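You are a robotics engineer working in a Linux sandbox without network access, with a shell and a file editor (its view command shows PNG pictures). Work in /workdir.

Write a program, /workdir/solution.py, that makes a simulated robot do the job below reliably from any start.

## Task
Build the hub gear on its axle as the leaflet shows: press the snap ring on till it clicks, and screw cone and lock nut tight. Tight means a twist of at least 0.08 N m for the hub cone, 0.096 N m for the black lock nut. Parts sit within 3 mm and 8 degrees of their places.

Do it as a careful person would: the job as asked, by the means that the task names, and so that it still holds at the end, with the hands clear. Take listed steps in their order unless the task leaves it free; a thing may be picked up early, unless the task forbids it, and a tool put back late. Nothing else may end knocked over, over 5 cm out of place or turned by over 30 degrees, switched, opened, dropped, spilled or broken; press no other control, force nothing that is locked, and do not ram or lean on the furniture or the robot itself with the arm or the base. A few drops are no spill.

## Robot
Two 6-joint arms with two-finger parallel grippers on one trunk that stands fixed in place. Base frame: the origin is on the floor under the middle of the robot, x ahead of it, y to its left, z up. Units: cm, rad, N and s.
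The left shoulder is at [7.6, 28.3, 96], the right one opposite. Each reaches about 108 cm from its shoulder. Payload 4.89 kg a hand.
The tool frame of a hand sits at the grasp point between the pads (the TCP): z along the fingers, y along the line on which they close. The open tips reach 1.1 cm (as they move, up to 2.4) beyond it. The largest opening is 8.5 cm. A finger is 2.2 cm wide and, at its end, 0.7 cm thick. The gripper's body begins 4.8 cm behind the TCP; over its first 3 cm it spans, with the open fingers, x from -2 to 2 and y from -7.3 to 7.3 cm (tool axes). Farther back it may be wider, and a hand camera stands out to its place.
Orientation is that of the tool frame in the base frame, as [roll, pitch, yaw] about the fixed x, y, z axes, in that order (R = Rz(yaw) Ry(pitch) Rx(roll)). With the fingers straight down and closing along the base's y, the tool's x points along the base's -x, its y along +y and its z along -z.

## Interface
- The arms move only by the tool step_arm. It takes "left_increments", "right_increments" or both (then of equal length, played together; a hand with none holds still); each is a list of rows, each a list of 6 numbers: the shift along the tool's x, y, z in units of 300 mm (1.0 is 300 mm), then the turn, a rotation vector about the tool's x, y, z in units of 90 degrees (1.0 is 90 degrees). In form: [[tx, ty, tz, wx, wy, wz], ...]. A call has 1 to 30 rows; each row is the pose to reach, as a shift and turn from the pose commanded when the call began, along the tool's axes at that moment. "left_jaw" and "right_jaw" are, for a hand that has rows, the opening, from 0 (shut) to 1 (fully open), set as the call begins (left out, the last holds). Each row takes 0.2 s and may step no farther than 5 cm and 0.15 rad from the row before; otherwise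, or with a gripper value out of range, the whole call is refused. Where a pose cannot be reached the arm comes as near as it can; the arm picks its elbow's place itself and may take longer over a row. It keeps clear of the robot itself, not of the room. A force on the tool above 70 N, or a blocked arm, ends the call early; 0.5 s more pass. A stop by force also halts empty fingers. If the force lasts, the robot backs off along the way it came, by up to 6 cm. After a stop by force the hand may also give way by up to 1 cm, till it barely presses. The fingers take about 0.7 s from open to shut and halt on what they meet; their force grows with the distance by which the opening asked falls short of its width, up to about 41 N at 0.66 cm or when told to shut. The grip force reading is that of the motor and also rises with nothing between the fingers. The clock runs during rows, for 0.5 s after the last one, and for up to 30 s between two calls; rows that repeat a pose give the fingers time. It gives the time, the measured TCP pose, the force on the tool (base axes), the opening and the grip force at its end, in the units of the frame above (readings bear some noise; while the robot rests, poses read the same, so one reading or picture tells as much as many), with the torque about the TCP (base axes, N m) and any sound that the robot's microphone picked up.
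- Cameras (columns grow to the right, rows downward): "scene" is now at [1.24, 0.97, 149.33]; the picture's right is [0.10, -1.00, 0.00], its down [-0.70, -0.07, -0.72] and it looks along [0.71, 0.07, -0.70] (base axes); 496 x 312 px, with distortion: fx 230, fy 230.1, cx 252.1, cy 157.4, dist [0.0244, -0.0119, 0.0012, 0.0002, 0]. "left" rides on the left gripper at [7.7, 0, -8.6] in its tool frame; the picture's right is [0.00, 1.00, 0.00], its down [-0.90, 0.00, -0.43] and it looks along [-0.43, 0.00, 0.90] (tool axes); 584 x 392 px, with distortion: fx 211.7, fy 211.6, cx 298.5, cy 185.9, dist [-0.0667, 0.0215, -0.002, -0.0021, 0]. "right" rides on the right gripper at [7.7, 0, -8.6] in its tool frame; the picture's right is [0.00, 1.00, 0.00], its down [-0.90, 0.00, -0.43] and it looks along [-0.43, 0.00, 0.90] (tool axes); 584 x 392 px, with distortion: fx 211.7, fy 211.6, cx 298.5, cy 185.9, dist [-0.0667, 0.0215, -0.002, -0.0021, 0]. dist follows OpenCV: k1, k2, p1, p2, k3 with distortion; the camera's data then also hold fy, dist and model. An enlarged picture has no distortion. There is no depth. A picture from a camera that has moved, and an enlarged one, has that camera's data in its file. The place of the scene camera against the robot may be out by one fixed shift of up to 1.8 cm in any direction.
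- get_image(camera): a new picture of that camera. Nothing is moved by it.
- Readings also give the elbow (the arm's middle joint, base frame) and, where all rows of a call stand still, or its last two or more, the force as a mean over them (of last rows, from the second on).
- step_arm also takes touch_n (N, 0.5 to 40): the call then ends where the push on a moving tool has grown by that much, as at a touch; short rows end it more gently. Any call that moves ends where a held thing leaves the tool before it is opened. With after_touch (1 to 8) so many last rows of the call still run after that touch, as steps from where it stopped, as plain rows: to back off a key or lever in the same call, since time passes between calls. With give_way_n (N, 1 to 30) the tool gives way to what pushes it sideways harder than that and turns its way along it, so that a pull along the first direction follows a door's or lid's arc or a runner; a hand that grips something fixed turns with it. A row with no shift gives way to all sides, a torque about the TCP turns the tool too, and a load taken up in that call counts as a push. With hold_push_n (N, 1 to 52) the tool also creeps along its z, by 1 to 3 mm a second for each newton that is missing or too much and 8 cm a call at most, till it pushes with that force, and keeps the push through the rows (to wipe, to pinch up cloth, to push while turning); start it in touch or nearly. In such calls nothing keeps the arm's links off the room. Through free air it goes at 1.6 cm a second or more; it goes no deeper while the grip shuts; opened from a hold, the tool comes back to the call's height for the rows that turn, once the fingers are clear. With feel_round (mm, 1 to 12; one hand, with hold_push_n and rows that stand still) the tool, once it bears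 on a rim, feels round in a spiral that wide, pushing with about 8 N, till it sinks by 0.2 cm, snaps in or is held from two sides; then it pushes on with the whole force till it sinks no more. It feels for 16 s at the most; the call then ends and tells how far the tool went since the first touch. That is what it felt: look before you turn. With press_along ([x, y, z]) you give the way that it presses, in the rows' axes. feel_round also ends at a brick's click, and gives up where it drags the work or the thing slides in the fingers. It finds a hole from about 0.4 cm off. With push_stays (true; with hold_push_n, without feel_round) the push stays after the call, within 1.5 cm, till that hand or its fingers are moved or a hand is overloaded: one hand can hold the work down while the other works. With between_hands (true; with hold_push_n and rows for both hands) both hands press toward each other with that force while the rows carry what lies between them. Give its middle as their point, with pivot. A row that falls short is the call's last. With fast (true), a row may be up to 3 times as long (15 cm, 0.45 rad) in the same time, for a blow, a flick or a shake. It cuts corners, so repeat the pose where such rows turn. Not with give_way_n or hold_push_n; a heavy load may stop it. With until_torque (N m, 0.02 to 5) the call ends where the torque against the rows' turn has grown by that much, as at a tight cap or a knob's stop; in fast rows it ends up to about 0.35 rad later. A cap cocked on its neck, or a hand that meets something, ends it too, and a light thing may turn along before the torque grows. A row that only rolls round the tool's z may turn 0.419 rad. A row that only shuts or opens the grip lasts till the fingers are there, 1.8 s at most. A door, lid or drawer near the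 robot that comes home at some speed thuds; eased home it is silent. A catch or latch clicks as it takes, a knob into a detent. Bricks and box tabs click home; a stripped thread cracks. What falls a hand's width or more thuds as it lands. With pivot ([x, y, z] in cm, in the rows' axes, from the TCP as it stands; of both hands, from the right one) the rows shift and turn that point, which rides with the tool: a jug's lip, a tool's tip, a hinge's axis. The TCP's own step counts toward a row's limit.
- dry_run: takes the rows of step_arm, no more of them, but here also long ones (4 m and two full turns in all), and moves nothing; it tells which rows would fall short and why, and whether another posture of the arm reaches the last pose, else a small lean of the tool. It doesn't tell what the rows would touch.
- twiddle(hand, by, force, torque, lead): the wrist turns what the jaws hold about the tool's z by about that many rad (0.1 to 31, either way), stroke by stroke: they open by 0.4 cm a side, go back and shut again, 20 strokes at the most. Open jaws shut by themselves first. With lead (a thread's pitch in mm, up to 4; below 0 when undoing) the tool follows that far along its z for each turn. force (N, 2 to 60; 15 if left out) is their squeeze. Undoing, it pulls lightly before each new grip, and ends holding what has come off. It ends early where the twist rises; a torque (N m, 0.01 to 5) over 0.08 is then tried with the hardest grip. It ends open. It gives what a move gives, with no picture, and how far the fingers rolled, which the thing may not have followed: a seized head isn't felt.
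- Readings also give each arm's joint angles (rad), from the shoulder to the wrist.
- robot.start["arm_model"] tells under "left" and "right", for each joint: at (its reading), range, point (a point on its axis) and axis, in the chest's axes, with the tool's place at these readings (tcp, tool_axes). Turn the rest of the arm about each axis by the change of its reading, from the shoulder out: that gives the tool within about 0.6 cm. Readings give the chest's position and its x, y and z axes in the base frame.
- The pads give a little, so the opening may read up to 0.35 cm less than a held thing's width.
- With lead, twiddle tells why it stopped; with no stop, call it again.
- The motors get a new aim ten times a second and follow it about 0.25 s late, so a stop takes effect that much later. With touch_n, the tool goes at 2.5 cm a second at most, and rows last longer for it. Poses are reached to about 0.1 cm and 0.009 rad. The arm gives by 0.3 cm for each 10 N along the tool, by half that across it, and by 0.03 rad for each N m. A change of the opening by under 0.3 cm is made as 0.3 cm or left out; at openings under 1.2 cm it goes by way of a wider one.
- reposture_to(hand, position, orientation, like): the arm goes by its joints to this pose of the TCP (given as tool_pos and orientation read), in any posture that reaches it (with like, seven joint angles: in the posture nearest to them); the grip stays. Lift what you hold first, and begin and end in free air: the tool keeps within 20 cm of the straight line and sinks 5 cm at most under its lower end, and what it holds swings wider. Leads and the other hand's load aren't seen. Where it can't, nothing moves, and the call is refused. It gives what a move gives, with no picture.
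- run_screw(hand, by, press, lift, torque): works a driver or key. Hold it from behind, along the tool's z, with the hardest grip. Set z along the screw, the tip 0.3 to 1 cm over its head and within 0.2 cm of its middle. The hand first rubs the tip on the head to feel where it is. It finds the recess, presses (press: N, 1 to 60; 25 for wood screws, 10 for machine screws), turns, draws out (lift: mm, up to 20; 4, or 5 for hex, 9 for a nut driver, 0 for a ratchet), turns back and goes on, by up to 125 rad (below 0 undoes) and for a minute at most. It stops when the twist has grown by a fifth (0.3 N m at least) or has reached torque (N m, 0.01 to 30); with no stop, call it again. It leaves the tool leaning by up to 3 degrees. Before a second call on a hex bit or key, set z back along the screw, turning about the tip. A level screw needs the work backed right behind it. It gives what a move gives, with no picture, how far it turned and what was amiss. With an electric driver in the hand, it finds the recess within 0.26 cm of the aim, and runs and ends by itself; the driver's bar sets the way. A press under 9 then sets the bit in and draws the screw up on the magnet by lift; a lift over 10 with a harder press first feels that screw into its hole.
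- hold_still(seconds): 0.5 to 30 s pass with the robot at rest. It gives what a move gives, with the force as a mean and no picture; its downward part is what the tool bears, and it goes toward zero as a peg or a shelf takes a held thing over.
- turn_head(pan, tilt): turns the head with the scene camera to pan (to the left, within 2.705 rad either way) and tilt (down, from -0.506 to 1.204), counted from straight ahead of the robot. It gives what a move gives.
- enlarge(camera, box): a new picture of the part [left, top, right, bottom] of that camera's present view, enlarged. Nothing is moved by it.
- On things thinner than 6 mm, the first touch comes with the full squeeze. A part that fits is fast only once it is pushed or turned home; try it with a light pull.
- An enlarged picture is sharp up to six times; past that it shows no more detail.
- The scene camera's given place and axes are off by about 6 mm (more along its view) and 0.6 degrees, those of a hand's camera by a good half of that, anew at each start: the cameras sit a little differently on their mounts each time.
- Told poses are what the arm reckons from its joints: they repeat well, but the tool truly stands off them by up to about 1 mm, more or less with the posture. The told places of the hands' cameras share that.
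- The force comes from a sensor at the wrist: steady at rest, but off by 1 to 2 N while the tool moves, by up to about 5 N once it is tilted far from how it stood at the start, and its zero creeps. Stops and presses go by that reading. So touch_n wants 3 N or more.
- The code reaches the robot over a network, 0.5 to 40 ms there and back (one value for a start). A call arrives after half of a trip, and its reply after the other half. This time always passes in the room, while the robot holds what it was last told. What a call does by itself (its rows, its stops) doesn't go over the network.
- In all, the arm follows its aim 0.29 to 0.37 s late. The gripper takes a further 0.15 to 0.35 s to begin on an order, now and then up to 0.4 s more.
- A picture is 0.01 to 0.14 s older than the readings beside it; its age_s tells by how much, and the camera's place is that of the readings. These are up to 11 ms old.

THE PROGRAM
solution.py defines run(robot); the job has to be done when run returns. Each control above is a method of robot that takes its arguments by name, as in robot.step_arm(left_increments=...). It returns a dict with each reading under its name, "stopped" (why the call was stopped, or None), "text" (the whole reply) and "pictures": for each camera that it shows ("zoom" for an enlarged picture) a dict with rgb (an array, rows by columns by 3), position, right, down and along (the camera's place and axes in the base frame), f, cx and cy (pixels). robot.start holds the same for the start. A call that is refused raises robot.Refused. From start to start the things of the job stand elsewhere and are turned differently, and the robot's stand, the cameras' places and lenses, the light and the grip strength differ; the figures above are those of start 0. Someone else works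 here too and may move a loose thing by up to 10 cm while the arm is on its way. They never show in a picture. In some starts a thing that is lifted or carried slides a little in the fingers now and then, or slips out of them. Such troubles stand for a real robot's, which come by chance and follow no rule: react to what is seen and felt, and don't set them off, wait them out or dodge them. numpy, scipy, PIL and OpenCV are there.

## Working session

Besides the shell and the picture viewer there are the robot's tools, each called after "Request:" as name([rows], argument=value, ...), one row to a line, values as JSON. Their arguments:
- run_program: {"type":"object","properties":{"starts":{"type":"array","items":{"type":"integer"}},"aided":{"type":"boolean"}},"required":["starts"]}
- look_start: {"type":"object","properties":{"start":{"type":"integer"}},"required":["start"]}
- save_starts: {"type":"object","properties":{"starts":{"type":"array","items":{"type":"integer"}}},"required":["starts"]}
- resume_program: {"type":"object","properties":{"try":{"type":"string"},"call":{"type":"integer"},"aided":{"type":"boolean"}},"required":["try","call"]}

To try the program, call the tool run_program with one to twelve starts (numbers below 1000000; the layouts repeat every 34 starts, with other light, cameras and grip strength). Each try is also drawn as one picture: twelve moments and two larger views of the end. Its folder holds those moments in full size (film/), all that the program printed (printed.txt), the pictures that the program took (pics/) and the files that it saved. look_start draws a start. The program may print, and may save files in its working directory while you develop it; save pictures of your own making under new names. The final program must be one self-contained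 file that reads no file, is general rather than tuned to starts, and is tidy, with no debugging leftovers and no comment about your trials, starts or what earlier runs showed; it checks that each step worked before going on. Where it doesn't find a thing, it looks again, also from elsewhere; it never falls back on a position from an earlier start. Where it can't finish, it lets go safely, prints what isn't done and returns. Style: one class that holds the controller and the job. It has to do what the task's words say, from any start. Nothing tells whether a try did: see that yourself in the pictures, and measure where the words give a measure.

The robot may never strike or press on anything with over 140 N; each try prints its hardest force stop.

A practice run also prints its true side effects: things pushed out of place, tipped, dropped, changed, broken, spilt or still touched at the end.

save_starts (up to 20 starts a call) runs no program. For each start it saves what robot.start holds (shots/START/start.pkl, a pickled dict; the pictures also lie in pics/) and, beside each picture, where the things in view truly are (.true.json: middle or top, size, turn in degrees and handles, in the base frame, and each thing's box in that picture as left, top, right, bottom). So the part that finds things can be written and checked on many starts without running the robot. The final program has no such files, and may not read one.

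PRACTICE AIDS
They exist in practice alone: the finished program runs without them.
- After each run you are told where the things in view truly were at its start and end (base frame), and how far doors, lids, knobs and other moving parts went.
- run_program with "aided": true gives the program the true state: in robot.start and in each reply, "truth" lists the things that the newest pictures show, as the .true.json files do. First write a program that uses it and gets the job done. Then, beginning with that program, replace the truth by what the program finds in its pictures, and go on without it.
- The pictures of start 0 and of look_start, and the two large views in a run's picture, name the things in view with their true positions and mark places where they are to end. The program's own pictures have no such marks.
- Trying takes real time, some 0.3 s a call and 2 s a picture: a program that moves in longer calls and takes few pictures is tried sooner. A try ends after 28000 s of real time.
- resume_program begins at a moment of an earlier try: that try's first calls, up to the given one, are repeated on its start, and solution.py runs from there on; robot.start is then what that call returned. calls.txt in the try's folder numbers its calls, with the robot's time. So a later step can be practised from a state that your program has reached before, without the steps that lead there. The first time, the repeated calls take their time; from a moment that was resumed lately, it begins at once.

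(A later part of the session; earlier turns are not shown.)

```bash
cd /workdir; cat src/f_motion.py src/g_sight.py
```

```text
# ---------------------------------------------------------------- the robot and the job

class HubBuilder:
    """Controls both arms and builds the hub. A step that did not work raises RuntimeError."""

    def __init__(self, robot):
        self.robot = robot
        self.reading = dict(robot.start)
        self.arm = {hand: self.arm_sizes(robot.start["arm_model"][hand]) for hand in HANDS}
        self.fix = {camera: np.eye(4) for camera in (*HANDS, "scene")}
        self.offset = {camera: np.zeros(3) for camera in (*HANDS, "scene")}
        self.mount = {hand: inverse(self.tool(hand)) @ told_camera(robot.start["pictures"][hand]) for hand in HANDS}
        self.aim = {hand: self.tool(hand) for hand in HANDS}
        self.aim_weight = dict.fromkeys(HANDS, 1)
        self.board = self.stand = self.leaflet = None
        self.where = {}
        self.built = []
        self.held = dict.fromkeys(HANDS)
        self.parked = set()
        self.sounds = ""

    # ------------------------------------------------------------ arms

    def arm_sizes(self, model):
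        points, axis = np.array(model["point"]), np.array(model["axis"][1])
        upper, lower, wrist = (np.linalg.norm(np.cross(points[b] - points[a], axis))
                               for a, b in ((1, 3), (3, 4), (4, 5)))
        tool_z = np.array(model["tool_axes"])[2]
        length = (np.array(model["tcp"]) - points[5]) @ tool_z
        return Record(base=points[0] + self.reading["chest position"], span=upper + lower, wrist=wrist,
                      side=(points[5] - points[0]) @ axis, tool=length, roll=model["range"][6][1])

    def posture(self, hand, T):
        """The reach that an arm has to spare at a pose, the roll of its last joint and its two wrist points."""
        arm, z = self.arm[hand], T[:3, 2]
        outer = T[:3, 3] - arm.tool * z - arm.base
        heading = np.arctan2(outer[1], outer[0]) - np.arcsin(arm.side / max(np.hypot(*outer[:2]), 20))
        s, c = np.sin(heading), np.cos(heading)
        link = unit([-z[2] * c, -z[2] * s, z[0] * c + z[1] * s])
        inner = outer - arm.wrist * link
        return Record(spare=arm.span - np.hypot(inner[0] * c + inner[1] * s, inner[2]),
                      roll=np.arctan2(link @ T[:3, 1], -link @ T[:3, 0]), outward=np.array([c, s, 0]),
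                      wrists=arm.base + np.array([outer, inner]))

    def spare(self, hand, *poses):
        """The least reach to spare at these poses; below 0 if one cannot be taken."""
        postures = [self.posture(hand, T) for T in poses]
        return min(p.spare if abs(p.roll) < self.arm[hand].roll - 0.12 else -1.0 for p in postures)

    def tool(self, hand):
        return pose(self.reading[f"{hand}_tool_pos"] + self.offset[hand],
                    Rotation.from_euler("xyz", self.reading[f"{hand}_orientation"]).as_rotvec())

    def opening(self, hand):
        return float(np.clip(self.reading[f"{hand}_gripper_width"], 0, OPEN))

    def force(self, hand):
        return np.array(self.reading[f"{hand}_contact_force"], float)

    def order(self, control, **arguments):
        reply = getattr(self.robot, control)(**arguments)
        self.reading.update(reply)
        self.sounds += reply.get("heard", "")
        return reply

    def follow(self, hand, poses, jaw=None, **options):
        """Leads a hand through poses, one a row; gives the last reply."""
        self.parked.discard(hand)
        if jaw is not None:
            options[f"{hand}_jaw"] = float(np.clip(jaw / OPEN, 0, 1))
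        for first in range(0, len(poses), 30):
            rows = [self.aim[hand], *poses[first:first + 30]]
            steps = [inverse(rows[0]) @ T for T in rows[1:]]
            options[f"{hand}_increments"] = [np.r_[T[:3, 3] / 30, turn_of(T) / (np.pi / 2)].tolist() for T in steps]
            reply = self.order("step_arm", **options)
            self.track_aim(hand, rows, reply["stopped"], {"hold_push_n", "give_way_n"} & set(options))
            if reply["stopped"]:
                break
        return reply

    def track_aim(self, hand, rows, stopped, yielded):
        """Keeps track of the commanded pose, from which the next rows count. Each move ends a little off it."""
        tool, aim = self.tool(hand), rows[-1]
        if stopped and "row's line" in stopped:
            between = [blend(a, b, share) for a, b in zip(rows, rows[1:]) for share in np.linspace(0, 1, 20)]
            aim = min(between, key=lambda T: apart(T, tool))
        elif stopped or yielded or apart(aim, tool) > 0.3 + 0.04 * np.linalg.norm(self.force(hand)):
            aim, self.aim_weight[hand] = tool, 1
        elif apart(rows[0], aim) > 0.5 and np.linalg.norm(self.force(hand)) < 2.5:
            self.aim_weight[hand] = min(self.aim_weight[hand] + 1, 15)
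            aim = blend(aim, tool, 1 / self.aim_weight[hand])
        self.aim[hand] = aim

    def line(self, hand, start, goal, step=3.0):
        """Poses from start to goal that end gently, keep within reach and roll the way the last joint can."""
        rolls = [self.posture(hand, T).roll for T in (start, goal)]
        swing = np.cross(start[:3, 2], goal[:3, 2])
        swing = unit(swing) * np.arctan2(np.linalg.norm(swing), start[:3, 2] @ goal[:3, 2])
        shift = goal[:3, 3] - start[:3, 3]
        turning = np.linalg.norm(swing) + abs(rolls[1] - rolls[0]) + np.linalg.norm(shift[:2]) / 60
        count = int(1.25 * max(np.linalg.norm(shift) / step, turning / 0.13)) + 2
        speeds = np.minimum(1, np.minimum(np.arange(1, count + 1) / 2, np.arange(count, 0, -1) / 3))
        poses = []
        for share in np.cumsum(speeds)[:-1] / speeds.sum():
            T = placed(pose(turn=swing * share) @ start, start[:3, 3] + shift * share)
            here = self.posture(hand, T)
            T = shifted(T, here.outward * min(here.spare - 0.3, 0))
            poses.append(T @ pose(turn=[0, 0, rolls[0] + (rolls[1] - rolls[0]) * share - here.roll]))
        return poses + [goal]

    def move(self, hand, goal, step=3.0, **options):
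        return self.follow(hand, self.line(hand, self.aim[hand], goal, step), **options)

    def set_jaw(self, hand, opening):
        self.follow(hand, [self.aim[hand]], jaw=opening)

    def things(self, without=None):
        """The points of each thing whose place is known."""
        return [apply(self.stand, FOOT_POINTS), apply(self.stand, AXLE.hull),
                apply(self.board @ self.leaflet, LEAFLET_POINTS), apply(self.board, OTHER_LEAFLET_POINTS),
                apply(self.board, OTHER_KIT_POINTS),
                *(apply(T, PART[name].form.hull) for name, T in self.where.items() if name != without)]

    def obstacles(self, without=None, near=None):
        """Points on all that a hand must keep clear of, everywhere or while it works near a pose."""
        points = np.vstack([apply(self.board, PEG_POINTS), *self.things(without)])
        return points if near is None else points[np.hypot(*(points - near[:3, 3])[:, :2].T) < 30]

    def hand_boxes(self, *openings, load=None):
        blocks = [b for opening in openings for b in finger_blocks(opening)] + HAND_BLOCKS
        if load:
            radius, height = load.part.form.radius, load.part.form.height
            blocks.append((load.pose @ pose([0, 0, height / 2]), np.array([radius, radius, height / 2])))
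        return packed(blocks)

    def clearance(self, T, boxes, points):
        """How far the hand at a pose is from the points and from board and bench."""
        near = apply(inverse(T), points)
        near = near[((near > boxes.corners.min(0) - 3) & (near < boxes.corners.max(0) + 3)).all(1)]
        corners = apply(inverse(self.board) @ T, boxes.corners)
        return min(gap_to(boxes, near), (corners[:, 2] - ground(corners, 0.1)).min())

    def is_free(self, hand, poses, boxes, points, margin):
        for T in poses:
            wrists = self.posture(hand, T).wrists
            if (self.clearance(T, boxes, points) < margin
                    or np.linalg.norm(points[:, None] - wrists, axis=2).min() < 7.0):
                return False
        return True

    def travel(self, hand, goal, jaw=None):
        """Brings a hand to a pose through free air, by the lowest way that is clear."""
        self.park(HANDS[1 - HANDS.index(hand)])
        poses = self.route(hand, goal, jaw or self.opening(hand))
        reply = self.follow(hand, poses, jaw=jaw)
        if reply["stopped"] or np.linalg.norm(self.tool(hand)[:3, 3] - goal[:3, 3]) > 1.0:
            raise RuntimeError(f"the {hand} hand did not get where it was sent")

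    def route(self, hand, goal, opening):
        """Rows to a goal that keep their distance from all things, also while the fingers move."""
        start, points, load = self.aim[hand], self.obstacles(), self.held[hand]
        early = self.hand_boxes(*np.linspace(self.opening(hand), opening, 4), load=load)
        late = self.hand_boxes(opening, load=load)
        ends = [(T, self.clearance(T, boxes, points) - 0.1) for T, boxes in ((start, early), (goal, late))]
        routes = [[]]
        for height, line in ((0, None), (6, None), (10, None), (10, -3), (14, -3), (18, None), (19, -3), (23, -8)):
            a, b = (self.drawn_back(hand, T, max(height + self.board[2, 3], start[2, 3], goal[2, 3]), line)
                    for T in (start, goal))
            routes += [[b], [a], [a, b], [a, placed(a, b[:3, 3]), b], [a, placed(b, a[:3, 3]), b]]
        for margin, growth in ((1.5, 0.3), (0.6, 0.1)):
            for route in routes:
                stops = [start, *route, goal]
                poses = [T for a, b in zip(stops, stops[1:]) if apart(a, b) > 0.01 for T in self.line(hand, a, b)]
                if all(self.is_free(hand, [T], early if k < 9 else late, points,
                                    min(margin, *(gap + growth * np.linalg.norm((T - E)[:3, 3]) for E, gap in ends)))
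                       for k, T in enumerate(poses)):
                    return poses + [goal]
        raise RuntimeError(f"there is no free way for the {hand} hand")

    def drawn_back(self, hand, T, height, line=None):
        """A pose raised to a height, brought before a line on the board and into the arm's reach."""
        T = shifted(T, UP * (height - T[2, 3]))
        if line is not None:
            T = shifted(T, self.board[:3, 0] * min(line - apply(inverse(self.board), T[:3, 3])[0], 0))
        here = self.posture(hand, T)
        return shifted(T, here.outward * min(here.spare - 1.0, 0))

    def park(self, hand):
        """Takes a hand up and out to its own side."""
        if hand in self.parked:
            return
        start, side = self.aim[hand], np.sign(self.arm[hand].base[1])
        goal = placed(facing(0), self.arm[hand].base + [46, 6 * side, 10])
        stops = [start, self.drawn_back(hand, start, max(start[2, 3], goal[2, 3] - 9)), goal]
        self.follow(hand, [T for a, b in zip(stops, stops[1:]) for T in self.line(hand, a, b, 4.0)])
        self.parked.add(hand)

    # ------------------------------------------------------------ looking

    def camera_pose(self, hand, T):
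        return T @ self.mount[hand] @ self.fix[hand]

    def enlarged(self, camera, where, point, radius):
        """An enlarged view, by a camera at that pose, of what lies within radius of a point."""
        lens = self.robot.start["pictures"][camera]
        size = np.array(lens["rgb"].shape[1::-1], float)
        x, y, depth = apply(inverse(where), point)
        flat = np.array([x, y]) / depth
        half = size / 2 * np.clip(2 * lens["f"] * radius * (1 + 0.6 * flat @ flat) / depth / size[1], 1 / 6, 1)
        middle = lens["f"] * flat * (1 + lens["dist"][0] * min(flat @ flat, 1)) + [lens["cx"], lens["cy"]]
        middle = np.clip(middle, half, size - half)
        box = np.rint([*(middle - half), *(middle + half)]).astype(int).tolist()
        picture = self.order("enlarge", camera=camera, box=box)["pictures"]["zoom"]
        return make_view(picture, self.fix[camera], self.offset[camera])

    def look(self, hand, point, radius):
        view = self.enlarged(hand, self.camera_pose(hand, self.tool(hand)), point, radius)
        blind_fingers(view, self.tool(hand), self.opening(hand))
        return view

    def find_board(self):
        """Finds the board and its leaflet roughly, with the head's camera."""
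        for pan in (self.reading["head pan, tilt"][0], 0.0, 0.35, -0.35):
            self.order("turn_head", pan=pan, tilt=0.7)
            picture = self.order("get_image", camera="scene")["pictures"]["scene"]
            view = make_view(picture, self.fix["scene"], self.offset["scene"])
            hits = [hit for x, y in grid(55, 111, -56, 56, 14.1) for yaw in np.radians(np.arange(-33, 34, 3))
                    for hit in slide(view, BOARD, pose([x, y, BENCH_HEIGHT + BOARD_THICKNESS], UP * yaw), 20)]
            slack = [5, 5, 0, 0, 0, 0.1]
            board = best(settle([view], BOARD, T, slack, reaches=WIDE) for _, T in ranked(hits)[:12])[1]
            view = self.enlarged("scene", view.camera, apply(board, [6, 0, 8]), 30)
            score, self.board = settle([view], BOARD, board, slack, reaches=WIDE)
            leaflet = best(settle([view], LEAFLET, self.board @ pose([0, y, 0]), [2, 5, 0.5, 0, 0, 0.05], reaches=WIDE)
                           for y in range(-12, 13))[1]
            self.note("board", view, BOARD, self.board, score, (inverse(self.board) @ leaflet)[:3, 3])
            if score > 0.35:
                self.stand = self.board
                self.leaflet = inverse(self.board) @ leaflet
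                self.leaflet[:3, 3] = min(self.leaflet[0, 3], 0), self.leaflet[1, 3], 0
                return
        raise RuntimeError("the board with the kit is not in sight")

    def close_in(self, hand):
        """Corrects the board's pose by the parts on their pegs, seen from well above."""
        side = np.sign(self.arm[hand].base[1])
        for x, distance in ((-6, 34), (-9, 38), (-3, 31)):
            point = apply(self.board, [x, 19 * side, 0])
            self.view_from(hand, point, UP - 0.25 * self.board[:3, 0], distance, yaw_of(self.board))
            view = self.look(hand, point, 13)
            score, board = 0, self.board
            for span in (7, 2):
                score, board = best(locate([view], PEGGED, pose(point, UP * yaw) @ shifted(board, -point),
                                           [2, 2, 1, 0, 0, 0.05], span) for yaw in np.linspace(-0.06, 0.06, 7))
            self.note("close", view, PEGGED, board, score, (inverse(self.board) @ board)[:3, 3])
            if score > 0.4:
                self.board = self.stand = board
                return
        raise RuntimeError("the parts are not on their pegs")

    def map_bench(self):
        """Finds the board and sets both hand cameras by it; gives their views."""
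        for hand in HANDS:
            self.park(hand)
        self.find_board()
        self.close_in("right")
        views = self.survey("right")
        self.board = self.stand = self.calibrate("right", views)
        more = self.survey("left")
        self.offset["left"] = (self.board - self.calibrate("left", more))[:3, 3]
        self.aim["left"] = shifted(self.aim["left"], self.offset["left"])
        for view in more:
            view.camera = shifted(view.camera, self.offset["left"])
        return views + more

    def view_from(self, hand, point, toward, distance, heading=None, lean=None):
        """Moves an empty hand so that its camera sees a point from about that direction and distance."""
        points, boxes, now = self.obstacles(), self.hand_boxes(OPEN), self.tool(hand)
        roll = self.posture(hand, now).roll
        inward = unit((self.arm[hand].base - point) * [1, 1, 0])
        choices = []
        for turn in np.radians(np.arange(-180, 180, 20)):
            for tilt in (-0.4, -0.2, 0, 0.2, 0.4, 0.6):
                T = facing(turn, -tilt)
                camera = self.camera_pose(hand, T)
                for farther, aslant in ((0, 0), (4, 0), (0, 0.25), (9, 0), (4, 0.25), (4, 0.5), (9, 0.5), (14, 0.3)):
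                    direction = unit(unit(toward) + aslant * inward)
                    x, y, depth = -direction @ camera[:3, :3]
                    if abs(x) > 0.5 * depth or not -0.6 * depth < y < (0.3 * depth - 0.8 * abs(x)):
                        continue
                    goal = shifted(T, point + direction * (distance + farther) - camera[:3, 3])
                    wish = (abs(self.posture(hand, goal).roll - roll) if heading is None
                            else 6 * abs(wrap(turn - heading)))
                    wish += abs(tilt) if lean is None else 8 * abs(tilt + lean)
                    choices.append((wish + 0.3 * farther + 8 * aslant + abs(x), len(choices), goal))
        for _, _, goal in sorted(choices):
            if (self.spare(hand, goal) > 0.8 and goal[2, 3] > self.board[2, 3] + 6
                    and self.is_free(hand, [goal], boxes, points, 2.5)):
                return self.travel(hand, goal, jaw=OPEN)
        raise RuntimeError(f"the {hand} camera cannot get a view")

    def survey(self, hand):
        """Views of a hand's half of the board, some with the hand turned and leaning."""
        side, views, mounts = np.sign(self.arm[hand].base[1]), [], []
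        spots = [(x, y * side, 0, None) for k, y in enumerate((30, 18, 6)) for x in (-11.5, -1.5, 8.5)[::(-1) ** k]]
        spots += [(x, y * side, heading * side, lean) for x, y, heading, lean in (
            (-7, 12, -0.5, 0.3), (-8, 20, -1.5, 0), (-7, 14, 0, -0.4), (-8, 22, 1.2, 0.2), (-7, 13, 1.8, 0), (-7, 18, 2.6, -0.4))]
        for x, y, heading, lean in spots:
            point = apply(self.board, [x, y, 0])
            camera = self.camera_pose(hand, facing(heading, lean or 0))
            try:
                if lean is None:
                    self.view_from(hand, point, UP, 24, yaw_of(self.board))
                else:
                    self.view_from(hand, point, 0.15 * camera[:3, 1] - camera[:3, 2], 17, heading, lean)
            except RuntimeError:
                continue
            views.append(self.look(hand, point, 7))
            mounts.append(inverse(self.tool(hand)) @ views[-1].told)
        if views:
            mean = np.mean(mounts, axis=0)
            self.mount[hand] = pose(mean[:3, 3], turn_of(mean))
        return views

    def calibrate(self, hand, views):
        """Finds how a hand's camera sits on its mount, from the parts on their pegs; gives the board's pose."""
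        seen = []
        for view in views:
            for p in LANDMARKS:
                top = UP * p.form.height
                if in_sight(view, project(view, apply(self.board @ p.home, [top])))[0]:
                    score, T = locate([view], p.form, self.board @ p.home, [0.3, 0.3, 0.5, 0, 0, 0], 1.5)
                    if score > 0.45:
                        seen.append((view, apply(p.home, top), project(view, apply(T, top))))
        if len(seen) < 10:
            raise RuntimeError(f"the {hand} camera does not show the parts on their pegs")

        def board(x):
            return nudge(self.board, [*x[6:9], 0, 0, x[9]])

        def misses(x):
            rows = [pixels(view, apply(inverse(view.told @ pose(x[:3], x[3:6])) @ board(x), point)) - uv
                    for view, point, uv in seen]
            return np.r_[np.ravel(rows), x[:3] / 1.2, x[3:6] / 0.016,
                         (board(x)[2, 3] - BENCH_HEIGHT - BOARD_THICKNESS) / 0.15]

        result = least_squares(misses, np.zeros(10), loss="soft_l1")
        x = result.x
        self.log("calibrated", hand, x, len(seen), result.fun.std(), np.abs(result.fun).max())
        self.fix[hand] = pose(x[:3], x[3:6])
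        for view in views:
            view.camera = view.told @ self.fix[hand]
            blind_fingers(view, *view.hand)
        return board(x)


    # ------------------------------------------------------------ finding parts

    def nearest_hand(self, point):
        return min(HANDS, key=lambda hand: np.linalg.norm(point - self.arm[hand].base) + 5 * (hand in self.parked))

    def take_stock(self, views):
        """Notes where the parts lie; those that have left their pegs are told apart, the large ones first."""
        self.where = {p.name: self.board @ p.home for p in LANDMARKS}
        for names in (LOOSE[:4], LOOSE[4:]):
            chart = unlike_wood(views, self.board, self.things())
            options = [[recognise(views, self.board, form, spot) for spot in spots_in(chart, form.radius, 5)]
                       + [(0.3, None)] for form in (PART[name].form for name in names)]
            choices = [choice for choice in product(*options)
                       if all(np.linalg.norm((a - b)[:2, 3]) > 1.7
                              for a, b in combinations([T for _, T in choice if T is not None], 2))]
            choice = max(choices, key=lambda pairs: sum(score for score, _ in pairs))
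            self.where.update({name: T for name, (_, T) in zip(names, choice) if T is not None})
            for name, (score, T) in zip(names, choice): self.log("stock", name, score, T is not None and ((inverse(self.board) @ T)[:3, 3], np.degrees(lean_of(T))))

    def views_of(self, spots, directions, distance, radius):
        """Views of spots on the board from directions, both in its frame, as far as the arms can get them."""
        views = []
        for spot, direction in product(spots, directions):
            point = apply(self.board, [*spot, ground(spot) + 0.6])
            hand = self.nearest_hand(point)
            try:
                self.view_from(hand, point, self.board[:3, :3] @ direction, distance)
            except RuntimeError:
                continue
            views.append(self.look(hand, point, radius))
        return views

    def likely_spots(self, part, last):
        """Where to look for a part: where it was last seen, then round there, then all over the bench."""
        centre = apply(inverse(self.board) @ last, UP * part.form.height / 2)[:2]
        yield centre
        for spots in (centre + grid(-9, 9, -7, 7, 15), grid(-11, 9, -33, 29, 13)):
            spots = sorted(np.clip(spots, [-12, -36], [11, 30]), key=lambda spot: spot[1])
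            views = self.views_of(spots, [UP], 27, 9)
            found = spots_in(unlike_wood(views, self.board, self.things()), part.form.radius, 6)
            for score, spot in ranked((recognise(views, self.board, part.form, spot)[0], spot) for spot in found)[:3]:
                self.log("candidate", spot, score)
                if score > 0.25:
                    yield spot

    def find(self, part):
        """Looks closely at a part that lies on the bench, and searches for it if it is not where it was."""
        for spot in self.likely_spots(part, self.where.pop(part.name, self.board @ part.home)):
            directions = [[0.2, 0, 1], [-0.35, 0.5, 1], [-0.35, -0.5, 1]]
            views = self.views_of([spot], directions, 17, part.form.radius + 1.4)
            for view in views:
                view.screens = [(PART[name].form, T) for name, T in self.where.items()
                                if np.linalg.norm((inverse(self.board) @ T)[:2, 3] - spot) < 6]
            score, T = recognise(views, self.board, part.form, spot)
            for view in views: self.note("find " + part.name, view, part.form, T, score, (inverse(self.board) @ T)[:3, 3], np.degrees(lean_of(T)))
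            if score > 0.4:
                self.where[part.name] = T
                return
        raise RuntimeError(f"the {part.name} is not to be found")
```

```bash
cd /workdir; cat src/h_job.py; cat dev/hooks.py dev/exp5.py dev/plans.py dev/fake.py dev/build.sh dev/rep.py dev/show.py dev/ed.py
```

```text
    # ------------------------------------------------------------ planning a grip

    def seat_poses(self, part):
        """The poses in which a part may end."""
        base = self.stand
        if part.guide == "planet carrier" or part.name == "clutch":
            carrier = self.where["planet carrier"]
            base = pose([*carrier[:2, 3], self.stand[2, 3]], UP * yaw_of(carrier))
        count = part.form.fold if part.form.fold > 1 or part.name == "snap ring" else 16
        return [base @ part.seat @ pose(turn=UP * 2 * np.pi * k / count) for k in range(count)]

    def over_axle(self, T, gap):
        """A part's pose raised till its underside is that far over the axle's end."""
        return shifted(T, UP * (self.stand[2, 3] + AXLE_TOP + gap - T[2, 3]))

    def on_stand(self, T):
        x, y, z = apply(inverse(self.stand), T[:3, 3])
        return np.hypot(x, y) < 3.5 and z > 3

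    def way_out(self, T, tool):
        """The shift that lifts a part clear, as nearly upward as the pads' faces allow."""
        height = self.over_axle(T, 1.5)[2, 3] - T[2, 3] if self.on_stand(T) else 3.5
        return unit(UP - tool[2, 1] * tool[:3, 1]) * height

    def let_go_height(self, tool_at_seat, boxes, points):
        """How far above its seat a part must be let go for the hand to stay clear."""
        lowest = np.inf
        for rise in (9, 7, 5.5, 4.5, 3.5, 3, 2.5, 2.1, 1.8, 1.5, 1.3, 1.1, 0.9, 0.7, 0.55, 0.4, 0.3, 0.2, 0.1, 0):
            if self.clearance(shifted(tool_at_seat, UP * rise), boxes, points) < 0.07:
                break
            lowest = rise
        return lowest

    def plan(self, part):
        """The best hand, grip and seat for a part, or None."""
        lying = self.where[part.name]
        poses = [lying, lying @ pose(UP * part.form.height, [0, np.pi, 0])][:1 + part.reversible]
        there, at_stand = self.obstacles(part.name, lying), self.obstacles(part.name, self.stand)
        wide, narrow = self.hand_boxes(part.width + 0.9, part.width + 0.3), self.hand_boxes(part.width + 0.4)
        chosen, lowest = None, np.inf
        for (cost, grip), T, hand in product(grips(part), [T for T in poses if T[2, 2] > -0.7], HANDS):
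            if cost >= lowest:
                break
            take = T @ grip
            approach = [shifted(take, share * self.way_out(T, take)) for share in (0, 0.15, 0.4, 1)]
            spare = self.spare(hand, take, approach[-1])
            cost += 0.15 * abs(self.posture(hand, take).roll) + 0.3 * (hand in self.parked) + 3 * (1 + take[2, 2])
            if spare < 0.5 or cost >= lowest or take[2, 2] > -0.3 or abs(take[2, 1]) > 0.6:
                continue
            gap = self.clearance(take, wide, there)
            cost += 5 * max(0.25 - gap, 0)
            if gap < -0.03 or cost >= lowest or not self.is_free(hand, approach, wide, there, min(gap, 0.1) - 0.02):
                continue
            for seat in self.seat_poses(part):
                put = seat @ grip
                least = min(spare, self.spare(hand, put, self.over_axle(seat, 1.6) @ grip))
                total = cost + 0.15 * abs(self.posture(hand, put).roll) + 0.6 * max(2.0 - least, 0)
                if least > 0.5 and total < lowest:
                    drop = self.let_go_height(put, narrow, at_stand)
                    total += drop * (0.5 if part.guide == "axle" else 1.5)
                    if drop < 2.6 and total < lowest:
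                        chosen, lowest = Record(hand=hand, lying=T, grip=grip, seat=seat, drop=drop, gap=gap, spare=least, cost=total), total
        return chosen

    # ------------------------------------------------------------ taking and fitting a part

    def take(self, part, plan):
        """Picks a part up, after a last look at it."""
        hand, form, T = plan.hand, part.form, plan.lying
        out = self.way_out(T, T @ plan.grip)
        self.travel(hand, shifted(T @ plan.grip, out), jaw=min(part.width + 2.5, OPEN))
        view = self.look(hand, apply(T, UP * form.height / 2), form.radius + 0.6)
        view.screens = self.stack() if self.on_stand(T) else []
        score, T = locate([view], form, T, [0.3, 0.3, 0, 0, 0, 0.05 * bool(form.fold)])
        self.note("pre " + part.name, view, form, T, score, (T - plan.lying)[:3, 3])
        if score < 0.35:
            raise RuntimeError(f"the {part.name} is not where it was")
        self.where[part.name], take = T, T @ plan.grip
        self.move(hand, shifted(take, 0.75 * out), jaw=part.width + 0.9)
        self.move(hand, take, step=0.5, touch_n=6)
        self.log("down", (inverse(take) @ self.tool(hand))[:3, 3], self.force(hand))
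        if np.linalg.norm((self.tool(hand) - take)[:3, 3]) > 0.3:
            raise RuntimeError(f"something is in the way of the {part.name}")
        self.set_jaw(hand, 0)
        self.log("grip", self.opening(hand), self.reading[f"{hand}_grip_force"], self.force(hand))
        if abs(self.opening(hand) - part.width) > 0.3:
            raise RuntimeError(f"the {part.name} is not gripped as meant")
        self.held[hand] = Record(part=part, pose=inverse(self.tool(hand)) @ self.where.pop(part.name))
        self.move(hand, shifted(take, out), step=0.8)
        self.see_held(hand)

    def stack(self, without=None):
        """The shapes and poses of the axle and what is on it."""
        return [(AXLE, self.stand)] * (without != "axle") + [(PART[name].form, self.where[name])
                                                             for name in self.built if name != without]

    def holds(self, hand):
        return bool(self.held[hand]) and self.opening(hand) > 0.7 * self.held[hand].part.width

    def see_held(self, hand):
        """Sees how a part sits between the pads, where it may have slid and tipped."""
        load = self.held[hand]
        if not self.holds(hand):
            raise RuntimeError(f"the {load.part.name} slipped out of the fingers")
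        form, tool = load.part.form, self.tool(hand)
        view = self.look(hand, apply(tool @ load.pose, UP * form.height / 2), form.radius + 0.5)
        view.camera = facing(0) @ inverse(tool) @ view.camera
        guess, slack = facing(0) @ load.pose, [0.3, 0.3, 0.2, 0.03, 0.1, 0.1 * bool(form.fold)]
        score, T = locate([view], form, guess, [0.3, 0.3, 0.02, 0.01, 0.01, slack[5]], 0.25)
        self.log("tight", score, (T - guess)[:3, 3])
        score, T = settle([view], form, T, slack)
        slid = best(locate([view], form, nudge(guess, [0, 0, z, 0, tip, 0], form.height / 2), slack, 0.6)
                    for z, tip in product((-0.3, 0, 0.3), (-0.3, -0.15, 0, 0.15, 0.3)))
        if slid[0] > score + 0.1 + form.wire:
            score, T = slid
        self.note("held " + load.part.name, view, form, T, score, (T - guess)[:3, 3], np.degrees(turn_of(T @ inverse(guess))), self.truth(load.part))
        if score < 0.3:
            raise RuntimeError(f"the {load.part.name} sits badly in the fingers")
        load.pose = inverse(facing(0)) @ T

    def see_guide(self, hand, seat):
        """Looks past a held part at what it is to go onto; gives the seat, corrected."""
        load = self.held[hand]
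        guide = load.part.guide
        form, T = (AXLE, self.stand) if guide == "axle" else (PART[guide].form, self.where[guide])
        middle = apply(T, UP * (form.height - 1.0))
        above = self.over_axle(seat, 1.6) @ inverse(load.pose)
        points, boxes = self.obstacles(near=seat), self.hand_boxes(self.opening(hand), load=load)
        choices = []
        for distance in (0, 1.5, 3, 4.5, 6):
            for offset in around(distance, np.arange(12 if distance else 1) * np.pi / 6):
                goal = shifted(above, [*offset, 0])
                if self.spare(hand, goal) < 0.3 or not self.is_free(hand, [goal], boxes, points, 0.5):
                    continue
                camera = self.camera_pose(hand, goal)
                trial = Record(f=100.0, centre=np.array([130.0, 85.0]), size=np.array([260, 170]), camera=camera,
                               blind=np.zeros((170, 260), np.uint8), screens=[(load.part.form, goal @ load.pose)])
                blind_fingers(trial, goal, self.opening(hand))
                relative = inverse(camera) @ T
                share = len(outline(trial, form, relative)[0]) / len(seen_edges(form, inverse(relative)[:3, 3]))
                slant = np.arccos(unit(camera[:3, 3] - middle)[2])
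                choices.append((4 * share - abs(slant - 0.3) - 0.03 * distance, goal))
        if not choices:
            raise RuntimeError(f"the {load.part.name} cannot be brought over the axle in this grip")
        self.travel(hand, best(choices)[1])
        self.see_held(hand)
        view = self.look(hand, middle, max(form.radius + 0.6, 1.8))
        view.screens = self.stack(guide) + [(load.part.form, self.tool(hand) @ load.pose)]
        yaws = (0, -0.15, 0.15) if form.fold else (0,)
        score, found = best(locate([view], form, T @ pose(turn=UP * yaw), [0.2, 0.2, 0.03, 0, 0, 0.1 * bool(form.fold)])
                            for yaw in yaws)
        self.note("guide " + guide, view, form, found, score, (found - T)[:3, 3], np.degrees(yaw_of(inverse(T) @ found)))
        if score < 0.3:
            raise RuntimeError(f"the {guide} is not where it was")
        found[2, 3] = T[2, 3]
        if guide == "axle":
            self.stand = found
        else:
            self.where[guide] = found
        if guide == "planet carrier":
            return found @ inverse(T) @ seat
        return placed(seat, [*found[:2, 3], seat[2, 3]])

    def rise(self, hand, seat):
        """How far a held part is above its seat."""
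        return (self.tool(hand) @ self.held[hand].pose - seat)[2, 3]

    def sink(self, hand, seat, start, end, ledges, **options):
        """Lowers a held part between two heights over its seat, slowly where it may catch."""
        heights = [start]
        while heights[-1] > end:
            nearest = min(abs(heights[-1] - ledge - 0.1) for ledge in (*ledges, end))
            heights.append(max(heights[-1] - (0.15 if nearest < 0.45 else 0.45), end))
        rows = [shifted(seat, UP * height) @ inverse(self.held[hand].pose) for height in heights]
        return self.follow(hand, self.line(hand, self.aim[hand], rows[0], 0.5) + rows, **options)

    def fit_on(self, hand, seat):
        """Lowers a held part as far as the fingers can follow it; gives its seat."""
        part = self.held[hand].part
        top = AXLE_TOP - part.seat[2, 3]
        ledges = [top] * (part.form.tubes[0, 0] < 0.6 and not part.seat[:2, 3].any()) + [part.catch] * bool(part.catch)
        for attempt, offset in enumerate([(0, 0), (0, 0), (0, 0), (0.13, 0), (-0.13, 0), (0, 0), (0, 0.13), (0, -0.13)]):
            if attempt in (0, 2, 5):
                seat = self.see_guide(hand, seat)
                self.move(hand, self.over_axle(seat, 1.2) @ inverse(self.held[hand].pose))
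            drop = self.let_go_height(seat @ inverse(self.held[hand].pose), self.hand_boxes(part.width + 0.4),
                                      self.obstacles(near=seat)) + 0.04
            if drop > 3:
                break
            aim = shifted(seat, [*offset, 0])
            self.sink(hand, aim, self.rise(hand, seat), drop, ledges, touch_n=6)
            self.log("  sunk", self.rise(hand, seat), drop, ledges, (self.tool(hand) @ self.held[hand].pose - aim)[:2, 3], self.force(hand), self.truth(part))
            before = np.inf
            while drop + 0.15 < self.rise(hand, seat) < before - 0.2:
                before = self.rise(hand, seat)
                self.sink(hand, aim, before, drop, [*ledges, before], touch_n=10, give_way_n=3)
                self.log("  pushed", self.rise(hand, seat), (self.tool(hand) @ self.held[hand].pose - aim)[:2, 3], self.force(hand), self.truth(part))
            if not self.holds(hand):
                raise RuntimeError(f"the {part.name} slipped out of the fingers")
            if self.rise(hand, seat) < max(drop + 0.2, min(ledges) - 0.4):
                return seat
            self.note("stuck", self.look(hand, (self.tool(hand) @ self.held[hand].pose)[:3, 3], 3), part.form, self.tool(hand) @ self.held[hand].pose, 0)
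            lift = top + 1.6 - self.rise(hand, seat) if attempt in (1, 4, 7) else 0.6
            self.move(hand, shifted(self.aim[hand], UP * lift), step=0.8)
        raise RuntimeError(f"the {part.name} does not go on")

    def let_go(self, hand, lift):
        """Opens the fingers a little and draws them straight up."""
        self.set_jaw(hand, self.opening(hand) + 0.45)
        self.held[hand] = None
        self.move(hand, shifted(self.aim[hand], UP * lift), step=1.2)

    def way_off_axle(self, hand):
        return max(self.stand[2, 3] + AXLE_TOP + 4.0 - self.aim[hand][2, 3], 0.5)

    def see_seated(self, hand, part, seat):
        """Looks from two sides at a part on the axle; gives its pose, or None."""
        form, middle = part.form, apply(seat, UP * part.form.height)
        side, views = np.arctan2(*(self.camera_pose(hand, self.aim[hand])[:2, 3] - middle[:2])[::-1]), []
        side = np.pi + np.clip(wrap(side - np.pi), -1.0, 1.0)
        for x, y in (around(0.3, [side + 0.5])[0], around(0.75, [side - 0.5])[0]):
            self.view_from(hand, middle, [x, y, 1], 15)
            views.append(self.look(hand, middle, form.radius + 1.0))
            views[-1].screens = self.stack(part.name)
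        score, T = locate(views, form, seat, [0.2, 0.2, 0.1, 0, 0, 0.2 * bool(form.fold)])
        turns = np.arange(3) * 2 * np.pi / 3 / form.fold if form.fold else [0]
        other = best(locate(views, form, seat @ pose(UP * z, UP * turn), [0.3, 0.3, 0.4, 0.15, 0.15, 0.2])
                     for z, turn in product((0, 0.3, 0.6, 1.0, 1.6), turns))
        if other[0] > score + 0.1 + form.wire:
            score, T = other
        for view in views: self.note("after " + part.name, view, form, T, score, (T - seat)[:3, 3], np.degrees(turn_of(inverse(seat) @ T)), self.truth(part))
        return T if score > 0.3 else None

    def mount_part(self, part, search):
        """Takes a part from where it lies to its seat and checks it there."""
        if search:
            self.find(part)
        plan = self.plan(part)
        if not plan:
            raise RuntimeError(f"the {part.name} cannot be gripped where it lies")
        self.log('PLAN', part.name, plan.hand, plan.cost, 'lean', 180 - np.degrees(lean_of(plan.grip)), 'drop', plan.drop, 'gap', plan.gap, 'spare', plan.spare)
        self.take(part, plan)
        seat = self.fit_on(plan.hand, plan.seat)
        self.let_go(plan.hand, self.way_off_axle(plan.hand))
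        self.where[part.name] = seat
        T = self.see_seated(plan.hand, part, seat)
        if T is None:
            raise RuntimeError(f"the {part.name} is not on the axle")
        self.where[part.name] = T
        miss = (T - seat)[:3, 3]
        if np.hypot(*miss[:2]) > 0.3 or miss[2] > (1.1 if part.flats == 6 else 0.28) or lean_of(T) > 0.12:
            raise RuntimeError(f"the {part.name} does not sit right")
        return plan.hand

    # ------------------------------------------------------------ snap ring and threads

    def press_snap_ring(self, hand):
        """Presses on the ring with both fingertips till it is heard to snap."""
        part = PART["snap ring"]
        ring, opening = self.where[part.name], 3.6
        top, points, boxes = apply(ring, UP * part.form.height), self.obstacles(near=ring), self.hand_boxes(opening)
        choices = []
        for lean, heading in product(np.radians([0, 2, 4, 7, 10, 14, 19, 25]), np.radians(np.arange(-90, 91, 15))):
            for T in (facing(heading, -lean) @ pose([PAD * min(lean / 0.06, 1), 0, -tip_reach(opening)]),):
                T = shifted(T, top)
                if self.spare(hand, T, shifted(T, UP * 4)) > 0.5 and self.is_free(hand, [shifted(T, UP)], boxes, points, 0.1):
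                    choices.append((-lean - 0.01 * abs(self.posture(hand, T).roll), T))
        if not choices:
            raise RuntimeError("the snap ring is out of reach")
        T = best(choices)[1]
        self.travel(hand, shifted(T, UP * 4), jaw=opening)
        self.move(hand, shifted(T, UP * 0.5))
        self.move(hand, shifted(T, UP * -0.3), step=0.2, touch_n=6)
        self.log("touch", (self.tool(hand) - T)[:3, 3], self.force(hand), self.sounds)
        for force in (36, 52):
            if "snap" not in self.sounds:
                self.follow(hand, [self.aim[hand]] * 4, hold_push_n=force, press_along=(-UP @ T[:3, :3]).tolist())
                self.log("press", force, (self.tool(hand) - T)[:3, 3], self.force(hand), self.opening(hand), self.sounds)
        self.move(hand, shifted(T, UP * 4), jaw=opening + 0.6)
        if "snap" not in self.sounds:
            raise RuntimeError("the snap ring did not click")

    def turning_range(self, part, T):
        """The hand and grip that can turn a nut farthest in one stroke, and the first and last yaw of that stroke."""
        points, boxes = self.obstacles(part.name, T), self.hand_boxes(part.width + 0.9)
        yaws, choices = np.radians(np.arange(0, -720, -10)), []
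        for hand, degrees in product(HANDS, (0, -2, -4, -7, -10, -14, -19, -25)):
            grip = next(grips_leaning(part, np.radians(degrees)))[1]
            tools = [pose(T[:3, 3], UP * yaw) @ grip for yaw in yaws[:36]]
            good = [self.spare(hand, tool, shifted(tool, UP * 2.5)) > 0.3
                    and self.is_free(hand, [shifted(tool, UP * 0.3)], boxes, points, 0.05) for tool in tools]
            run = 0
            for k, yaw in enumerate(yaws):
                run = run + 1 if good[k % 36] else 0
                if run > 8:
                    choices.append((min(run, 24) + 2 * degrees - (hand in self.parked) + 0.01 * run,
                                    (hand, grip, yaws[k - run + 1], yaw)))
        if not choices:
            raise RuntimeError(f"the {part.name} cannot be turned from here")
        return best(choices)[1]

import pickle, time, traceback, json
np.set_printoptions(suppress=True, linewidth=200, precision=3)
class Dev(HubBuilder):
    n = 0
    def __init__(self, robot):
        self.lf = open('log.txt', 'w'); self.cf = open('replies.txt', 'w'); self.calls = 0; self.t0 = time.time(); self.true = {}
        for c in ('left', 'right', 'scene'):
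            if c not in robot.start.setdefault('pictures', {}):
                r = robot.get_image(camera=c); robot.start['pictures'][c] = r['pictures'][c]
        if 'left_tool_pos' not in robot.start:
            robot.start.update({k: v for k, v in robot.hold_still(seconds=0.5).items() if k != 'pictures'})
        super().__init__(robot)
    def log(self, *a):
        print('[%d %.0fs %.0fr]' % (self.calls, self.reading['clock'], time.time() - self.t0), *[round(float(x), 3) if isinstance(x, (float, np.floating)) else x for x in a], file=self.lf, flush=True)
    def order(self, control, **a):
        r = super().order(control, **a); self.calls += 1
        print('##', self.calls, control, {k: (v if 'incr' not in k else (len(v), np.round(v[-1], 4).tolist())) for k, v in a.items()}, '\n' + r['text'], file=self.cf, flush=True)
        odd = [l for l in r['text'].split('\n') if not l.startswith(('clock', 'left_', 'right_', 'chest', 'head', 'left joints', 'right joints')) and 'times; it has' not in l]
        if odd: self.log('   >>', control, odd)
        return r
    def note(self, name, view, form, T, score, *more):
        self.n += 1; fn = '%03d_%s' % (self.n, name.replace(' ', '_'))
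        self.log(fn, score, *more)
        ok, png = cv2.imencode('.png', view.rgb)
        pickle.dump(dict(png=png, f=view.f, centre=view.centre, told=view.told, camera=view.camera, blind=cv2.imencode('.png', view.blind)[1], screens=[(vars(f), t) for f, t in view.screens], form=vars(form) if form else None, T=T, board=self.board, score=score, truth=self.reading.get('truth'), reading={k: v for k, v in self.reading.items() if k.startswith(('left_', 'right_'))}), open(fn + '.pkl', 'wb'))
    def true_pose(self, part):
        c = [t for t in self.reading.get('truth', []) if part.name.startswith(t['name']) and (t['name'] == 'planet gear' or t['name'] == part.name)]
        if not c: return None
        return c[min(int(part.name[-1]) - 1, len(c) - 1)] if part.name[-1].isdigit() else c[0]
    def truth(self, part):
        t = self.true_pose(part)
        if t is None: return ''
        return 'TRUE %s z %s yaw %.0f tilt %s' % (apply(inverse(self.board), t['centre'])[:2].round(2), np.round(np.array(t['foot_top_z']) - 75.2, 1), wrap(t['yaw'] + 90 - np.degrees(yaw_of(self.board)), 360), t['tilt'])
    def snapshot(self, tag):
        self.log('STATE', tag)
        d = dict(offset={k: v.tolist() for k, v in self.offset.items()}, mount={k: v.tolist() for k, v in self.mount.items()}, fix={k: v.tolist() for k, v in self.fix.items()}, board=self.board.tolist(), stand=self.stand.tolist(), leaflet=self.leaflet.tolist(), where={k: v.tolist() for k, v in self.where.items()}, built=self.built, parked=list(self.parked), calls=self.calls,
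                 held={h: l and (l.part.name, l.pose.tolist()) for h, l in self.held.items()})
        open('state_%d.txt' % self.calls, 'w').write(repr(d))
    def restore(self, d):
        self.fix = {k: np.array(v) for k, v in d['fix'].items()}; self.board = np.array(d['board']); self.where = {k: np.array(v) for k, v in d['where'].items()}
        self.stand = np.array(d.get('stand', d['board'])); self.leaflet = np.array(d.get('leaflet', pose([0, -.5, 0])))
        self.mount = {k: np.array(v) for k, v in d['mount'].items()}
        self.offset = {k: np.array(v) for k, v in d['offset'].items()}
        self.aim = {h: self.tool(h) for h in HANDS}
        self.built = d['built']; self.parked = set(d['parked']); self.calls = d['calls']
        self.held = {h: l and Record(part=PART[l[0]], pose=np.array(l[1])) for h, l in d['held'].items()}
    def true_board(self):
        s = self
        A = np.array([p.home[:2, 3] for p in LANDMARKS if s.true_pose(p)]); Q = np.array([s.true_pose(p)['centre'][:2] for p in LANDMARKS if s.true_pose(p)])
        a = A - A.mean(0); b = Q - Q.mean(0); th = np.arctan2((a[:, 0] * b[:, 1] - a[:, 1] * b[:, 0]).sum(), (a * b).sum())
        return pose([*Q.mean(0), 75.2], UP * th) @ pose([*-A.mean(0), 0])

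def run(robot):
    s = Dev(robot)
    try:
        s.log(time.time())
        views = s.map_bench(); s.log('board', s.board[:3, 3], np.degrees(yaw_of(s.board)), s.offset['left'])
        for v in views: s.note('tile', v, None, None, 0)
        s.snapshot('end'); s.log(time.time())
    except Exception:
        s.log(traceback.format_exc())
exec(open('/workdir/dev/fake.py').read())
for k in map(int,sys.argv[1:]):
    s=builder(k,f'data/state{k}.txt'); o=[]; t0=time.time()
    for p in PARTS:
        pl=s.plan(p); o.append('%s:'%p.name.split()[-1][:4]+('NONE' if not pl else '%s%.0f/d%.1f%s'%(pl.hand[0],180-np.degrees(lean_of(pl.grip)),pl.drop,'/g%.2f'%pl.gap if pl.gap<.15 else '')))
        s.where[p.name]=pl.seat if pl else s.seat_poses(p)[0]; s.built.append(p.name)
        if p.flats==6: h,g,a,b=s.turning_range(p,shifted(s.where[p.name],UP*.5)); o.append('[%s%.0f %.0f]'%(h[0],180-np.degrees(lean_of(g)),np.degrees(a-b)))
    print(k,' '.join(o),'%.0fs'%(time.time()-t0))
# offline HubBuilder with a fake robot
exec(open('/workdir/dev/rep.py').read())
exec(''.join(open(f).read() for f in sorted(glob.glob('/workdir/src/[f-y]_*.py'))))
def builder(start,state=None):
    s=HubBuilder(Record(start=pickle.load(open(f'/workdir/shots/{start%34}/start.pkl','rb')))); s.log=print; s.note=lambda *a:None
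    if state:
        d=eval(open(state).read())
        for k in ('fix','where','mount','offset'): setattr(s,k,{a:np.array(b) for a,b in d[k].items()})
        s.board=np.array(d['board']); s.stand=np.array(d.get('stand',d['board'])); s.leaflet=np.array(d.get('leaflet',pose([0,-.5,0]))); s.built=d['built']; s.parked=set(d['parked'])
    return s
#!/bin/bash
# build.sh main.py [statefile]
cd /workdir
cat src/[a-y]_*.py dev/hooks.py > solution.py
if [ -n "$2" ]; then echo "STATE = $(cat $2)" >> solution.py; else echo "STATE = None" >> solution.py; fi
cat $1 >> solution.py
python3 -m py_compile solution.py
exec(open('/workdir/dev/off.py').read())
import re
def replies(run):
    out=[]
    for blk in open(run+'/replies.txt').read().split('## ')[1:]:
        L=blk.strip().split('\n'); n,c,a=L[0].split(' ',2); d=dict(n=int(n),control=c,args=eval(a),other=[])
        for l in L[1:]:
            k,_,v=l.partition(': ')
            try: d[k]=eval(v)
            except Exception: d['other'].append(l)
        out.append(d)
    return out
def tool(d,h): return pose(d[h+'_tool_pos'],Rotation.from_euler('xyz',d[h+'_orientation']).as_rotvec())
def tb(k):
    tr=json.load(open(glob.glob(f'/workdir/shots/{k}/pics/*scene.true.json')[0])); tr=tr if isinstance(tr,list) else tr['things']
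    A=[];Q=[]
    for p in LANDMARKS:
        c=[t for t in tr if t['name']==p.name]
        if c: A.append(p.home[:2,3]);Q.append(c[0]['centre'][:2])
    A=np.array(A);Q=np.array(Q);a=A-A.mean(0);b=Q-Q.mean(0);th=np.arctan2((a[:,0]*b[:,1]-a[:,1]*b[:,0]).sum(),(a*b).sum())
    return pose([*Q.mean(0),75.2],UP*th)@pose([*-A.mean(0),0])

def tiles(run):
    V=[loadp(f)[0] for f in sorted(glob.glob(run+'/*tile.pkl'))]
    st=eval(open(sorted(glob.glob(run+'/state_*'),key=os.path.getmtime)[0]).read())
    for v in V:
        h=min(HANDS,key=lambda h:np.abs((inverse(v.told)@v.camera-st['fix'][h])[:3,:3]).sum())
        blind_fingers(v,v.camera@inverse(np.array(st['mount'][h])@st['fix'][h]),8.5)
    return V,st
def truths(k):
    th={}
    for f in glob.glob(f'/workdir/shots/{k%34}/pics/*.true.json'):
        for t in json.load(open(f))['things']: th[t['name']]=t
    return th
exec(open('/workdir/dev/off.py').read())
# show.py cols scale files
ims=[];lab=[];k=float(sys.argv[2])
for f in sys.argv[3:]:
    v,form,T=loadp(f); im=cv2.resize(np.ascontiguousarray(v.rgb[:,:,::-1]),None,fx=k,fy=k,interpolation=cv2.INTER_AREA if k<1 else cv2.INTER_CUBIC)
    cs,_=cv2.findContours(cv2.resize(v.blind,None,fx=k,fy=k),cv2.RETR_LIST,cv2.CHAIN_APPROX_SIMPLE); cv2.drawContours(im,cs,-1,(255,128,0),1)
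    if form is not None and T is not None:
        _,uv,an=outline(v,form,inverse(v.camera)@T); _,ok=nearest_edges(v,uv,an,1.5)
        for p,o in zip(uv,ok): cv2.circle(im,tuple(np.rint((p+.5)*k-.5).astype(int)),0 if k<1.3 else 1,(0,255,0) if o else (0,0,255),-1)
    ims.append(im); lab.append(v.name+' %.2f'%v.meta['score'])
tile(ims,int(sys.argv[1]),labels=lab)
def sub(f,a,b):
    f='/workdir/'+f; s=open(f).read(); assert a in s,(f,a); open(f,'w').write(s.replace(a,b))
def cut(f,a,b,new):
    f='/workdir/'+f; s=open(f).read(); i=s.index(a); j=s.index(b,i+1) if b else len(s); open(f,'w').write(s[:i]+new+s[j:])
```

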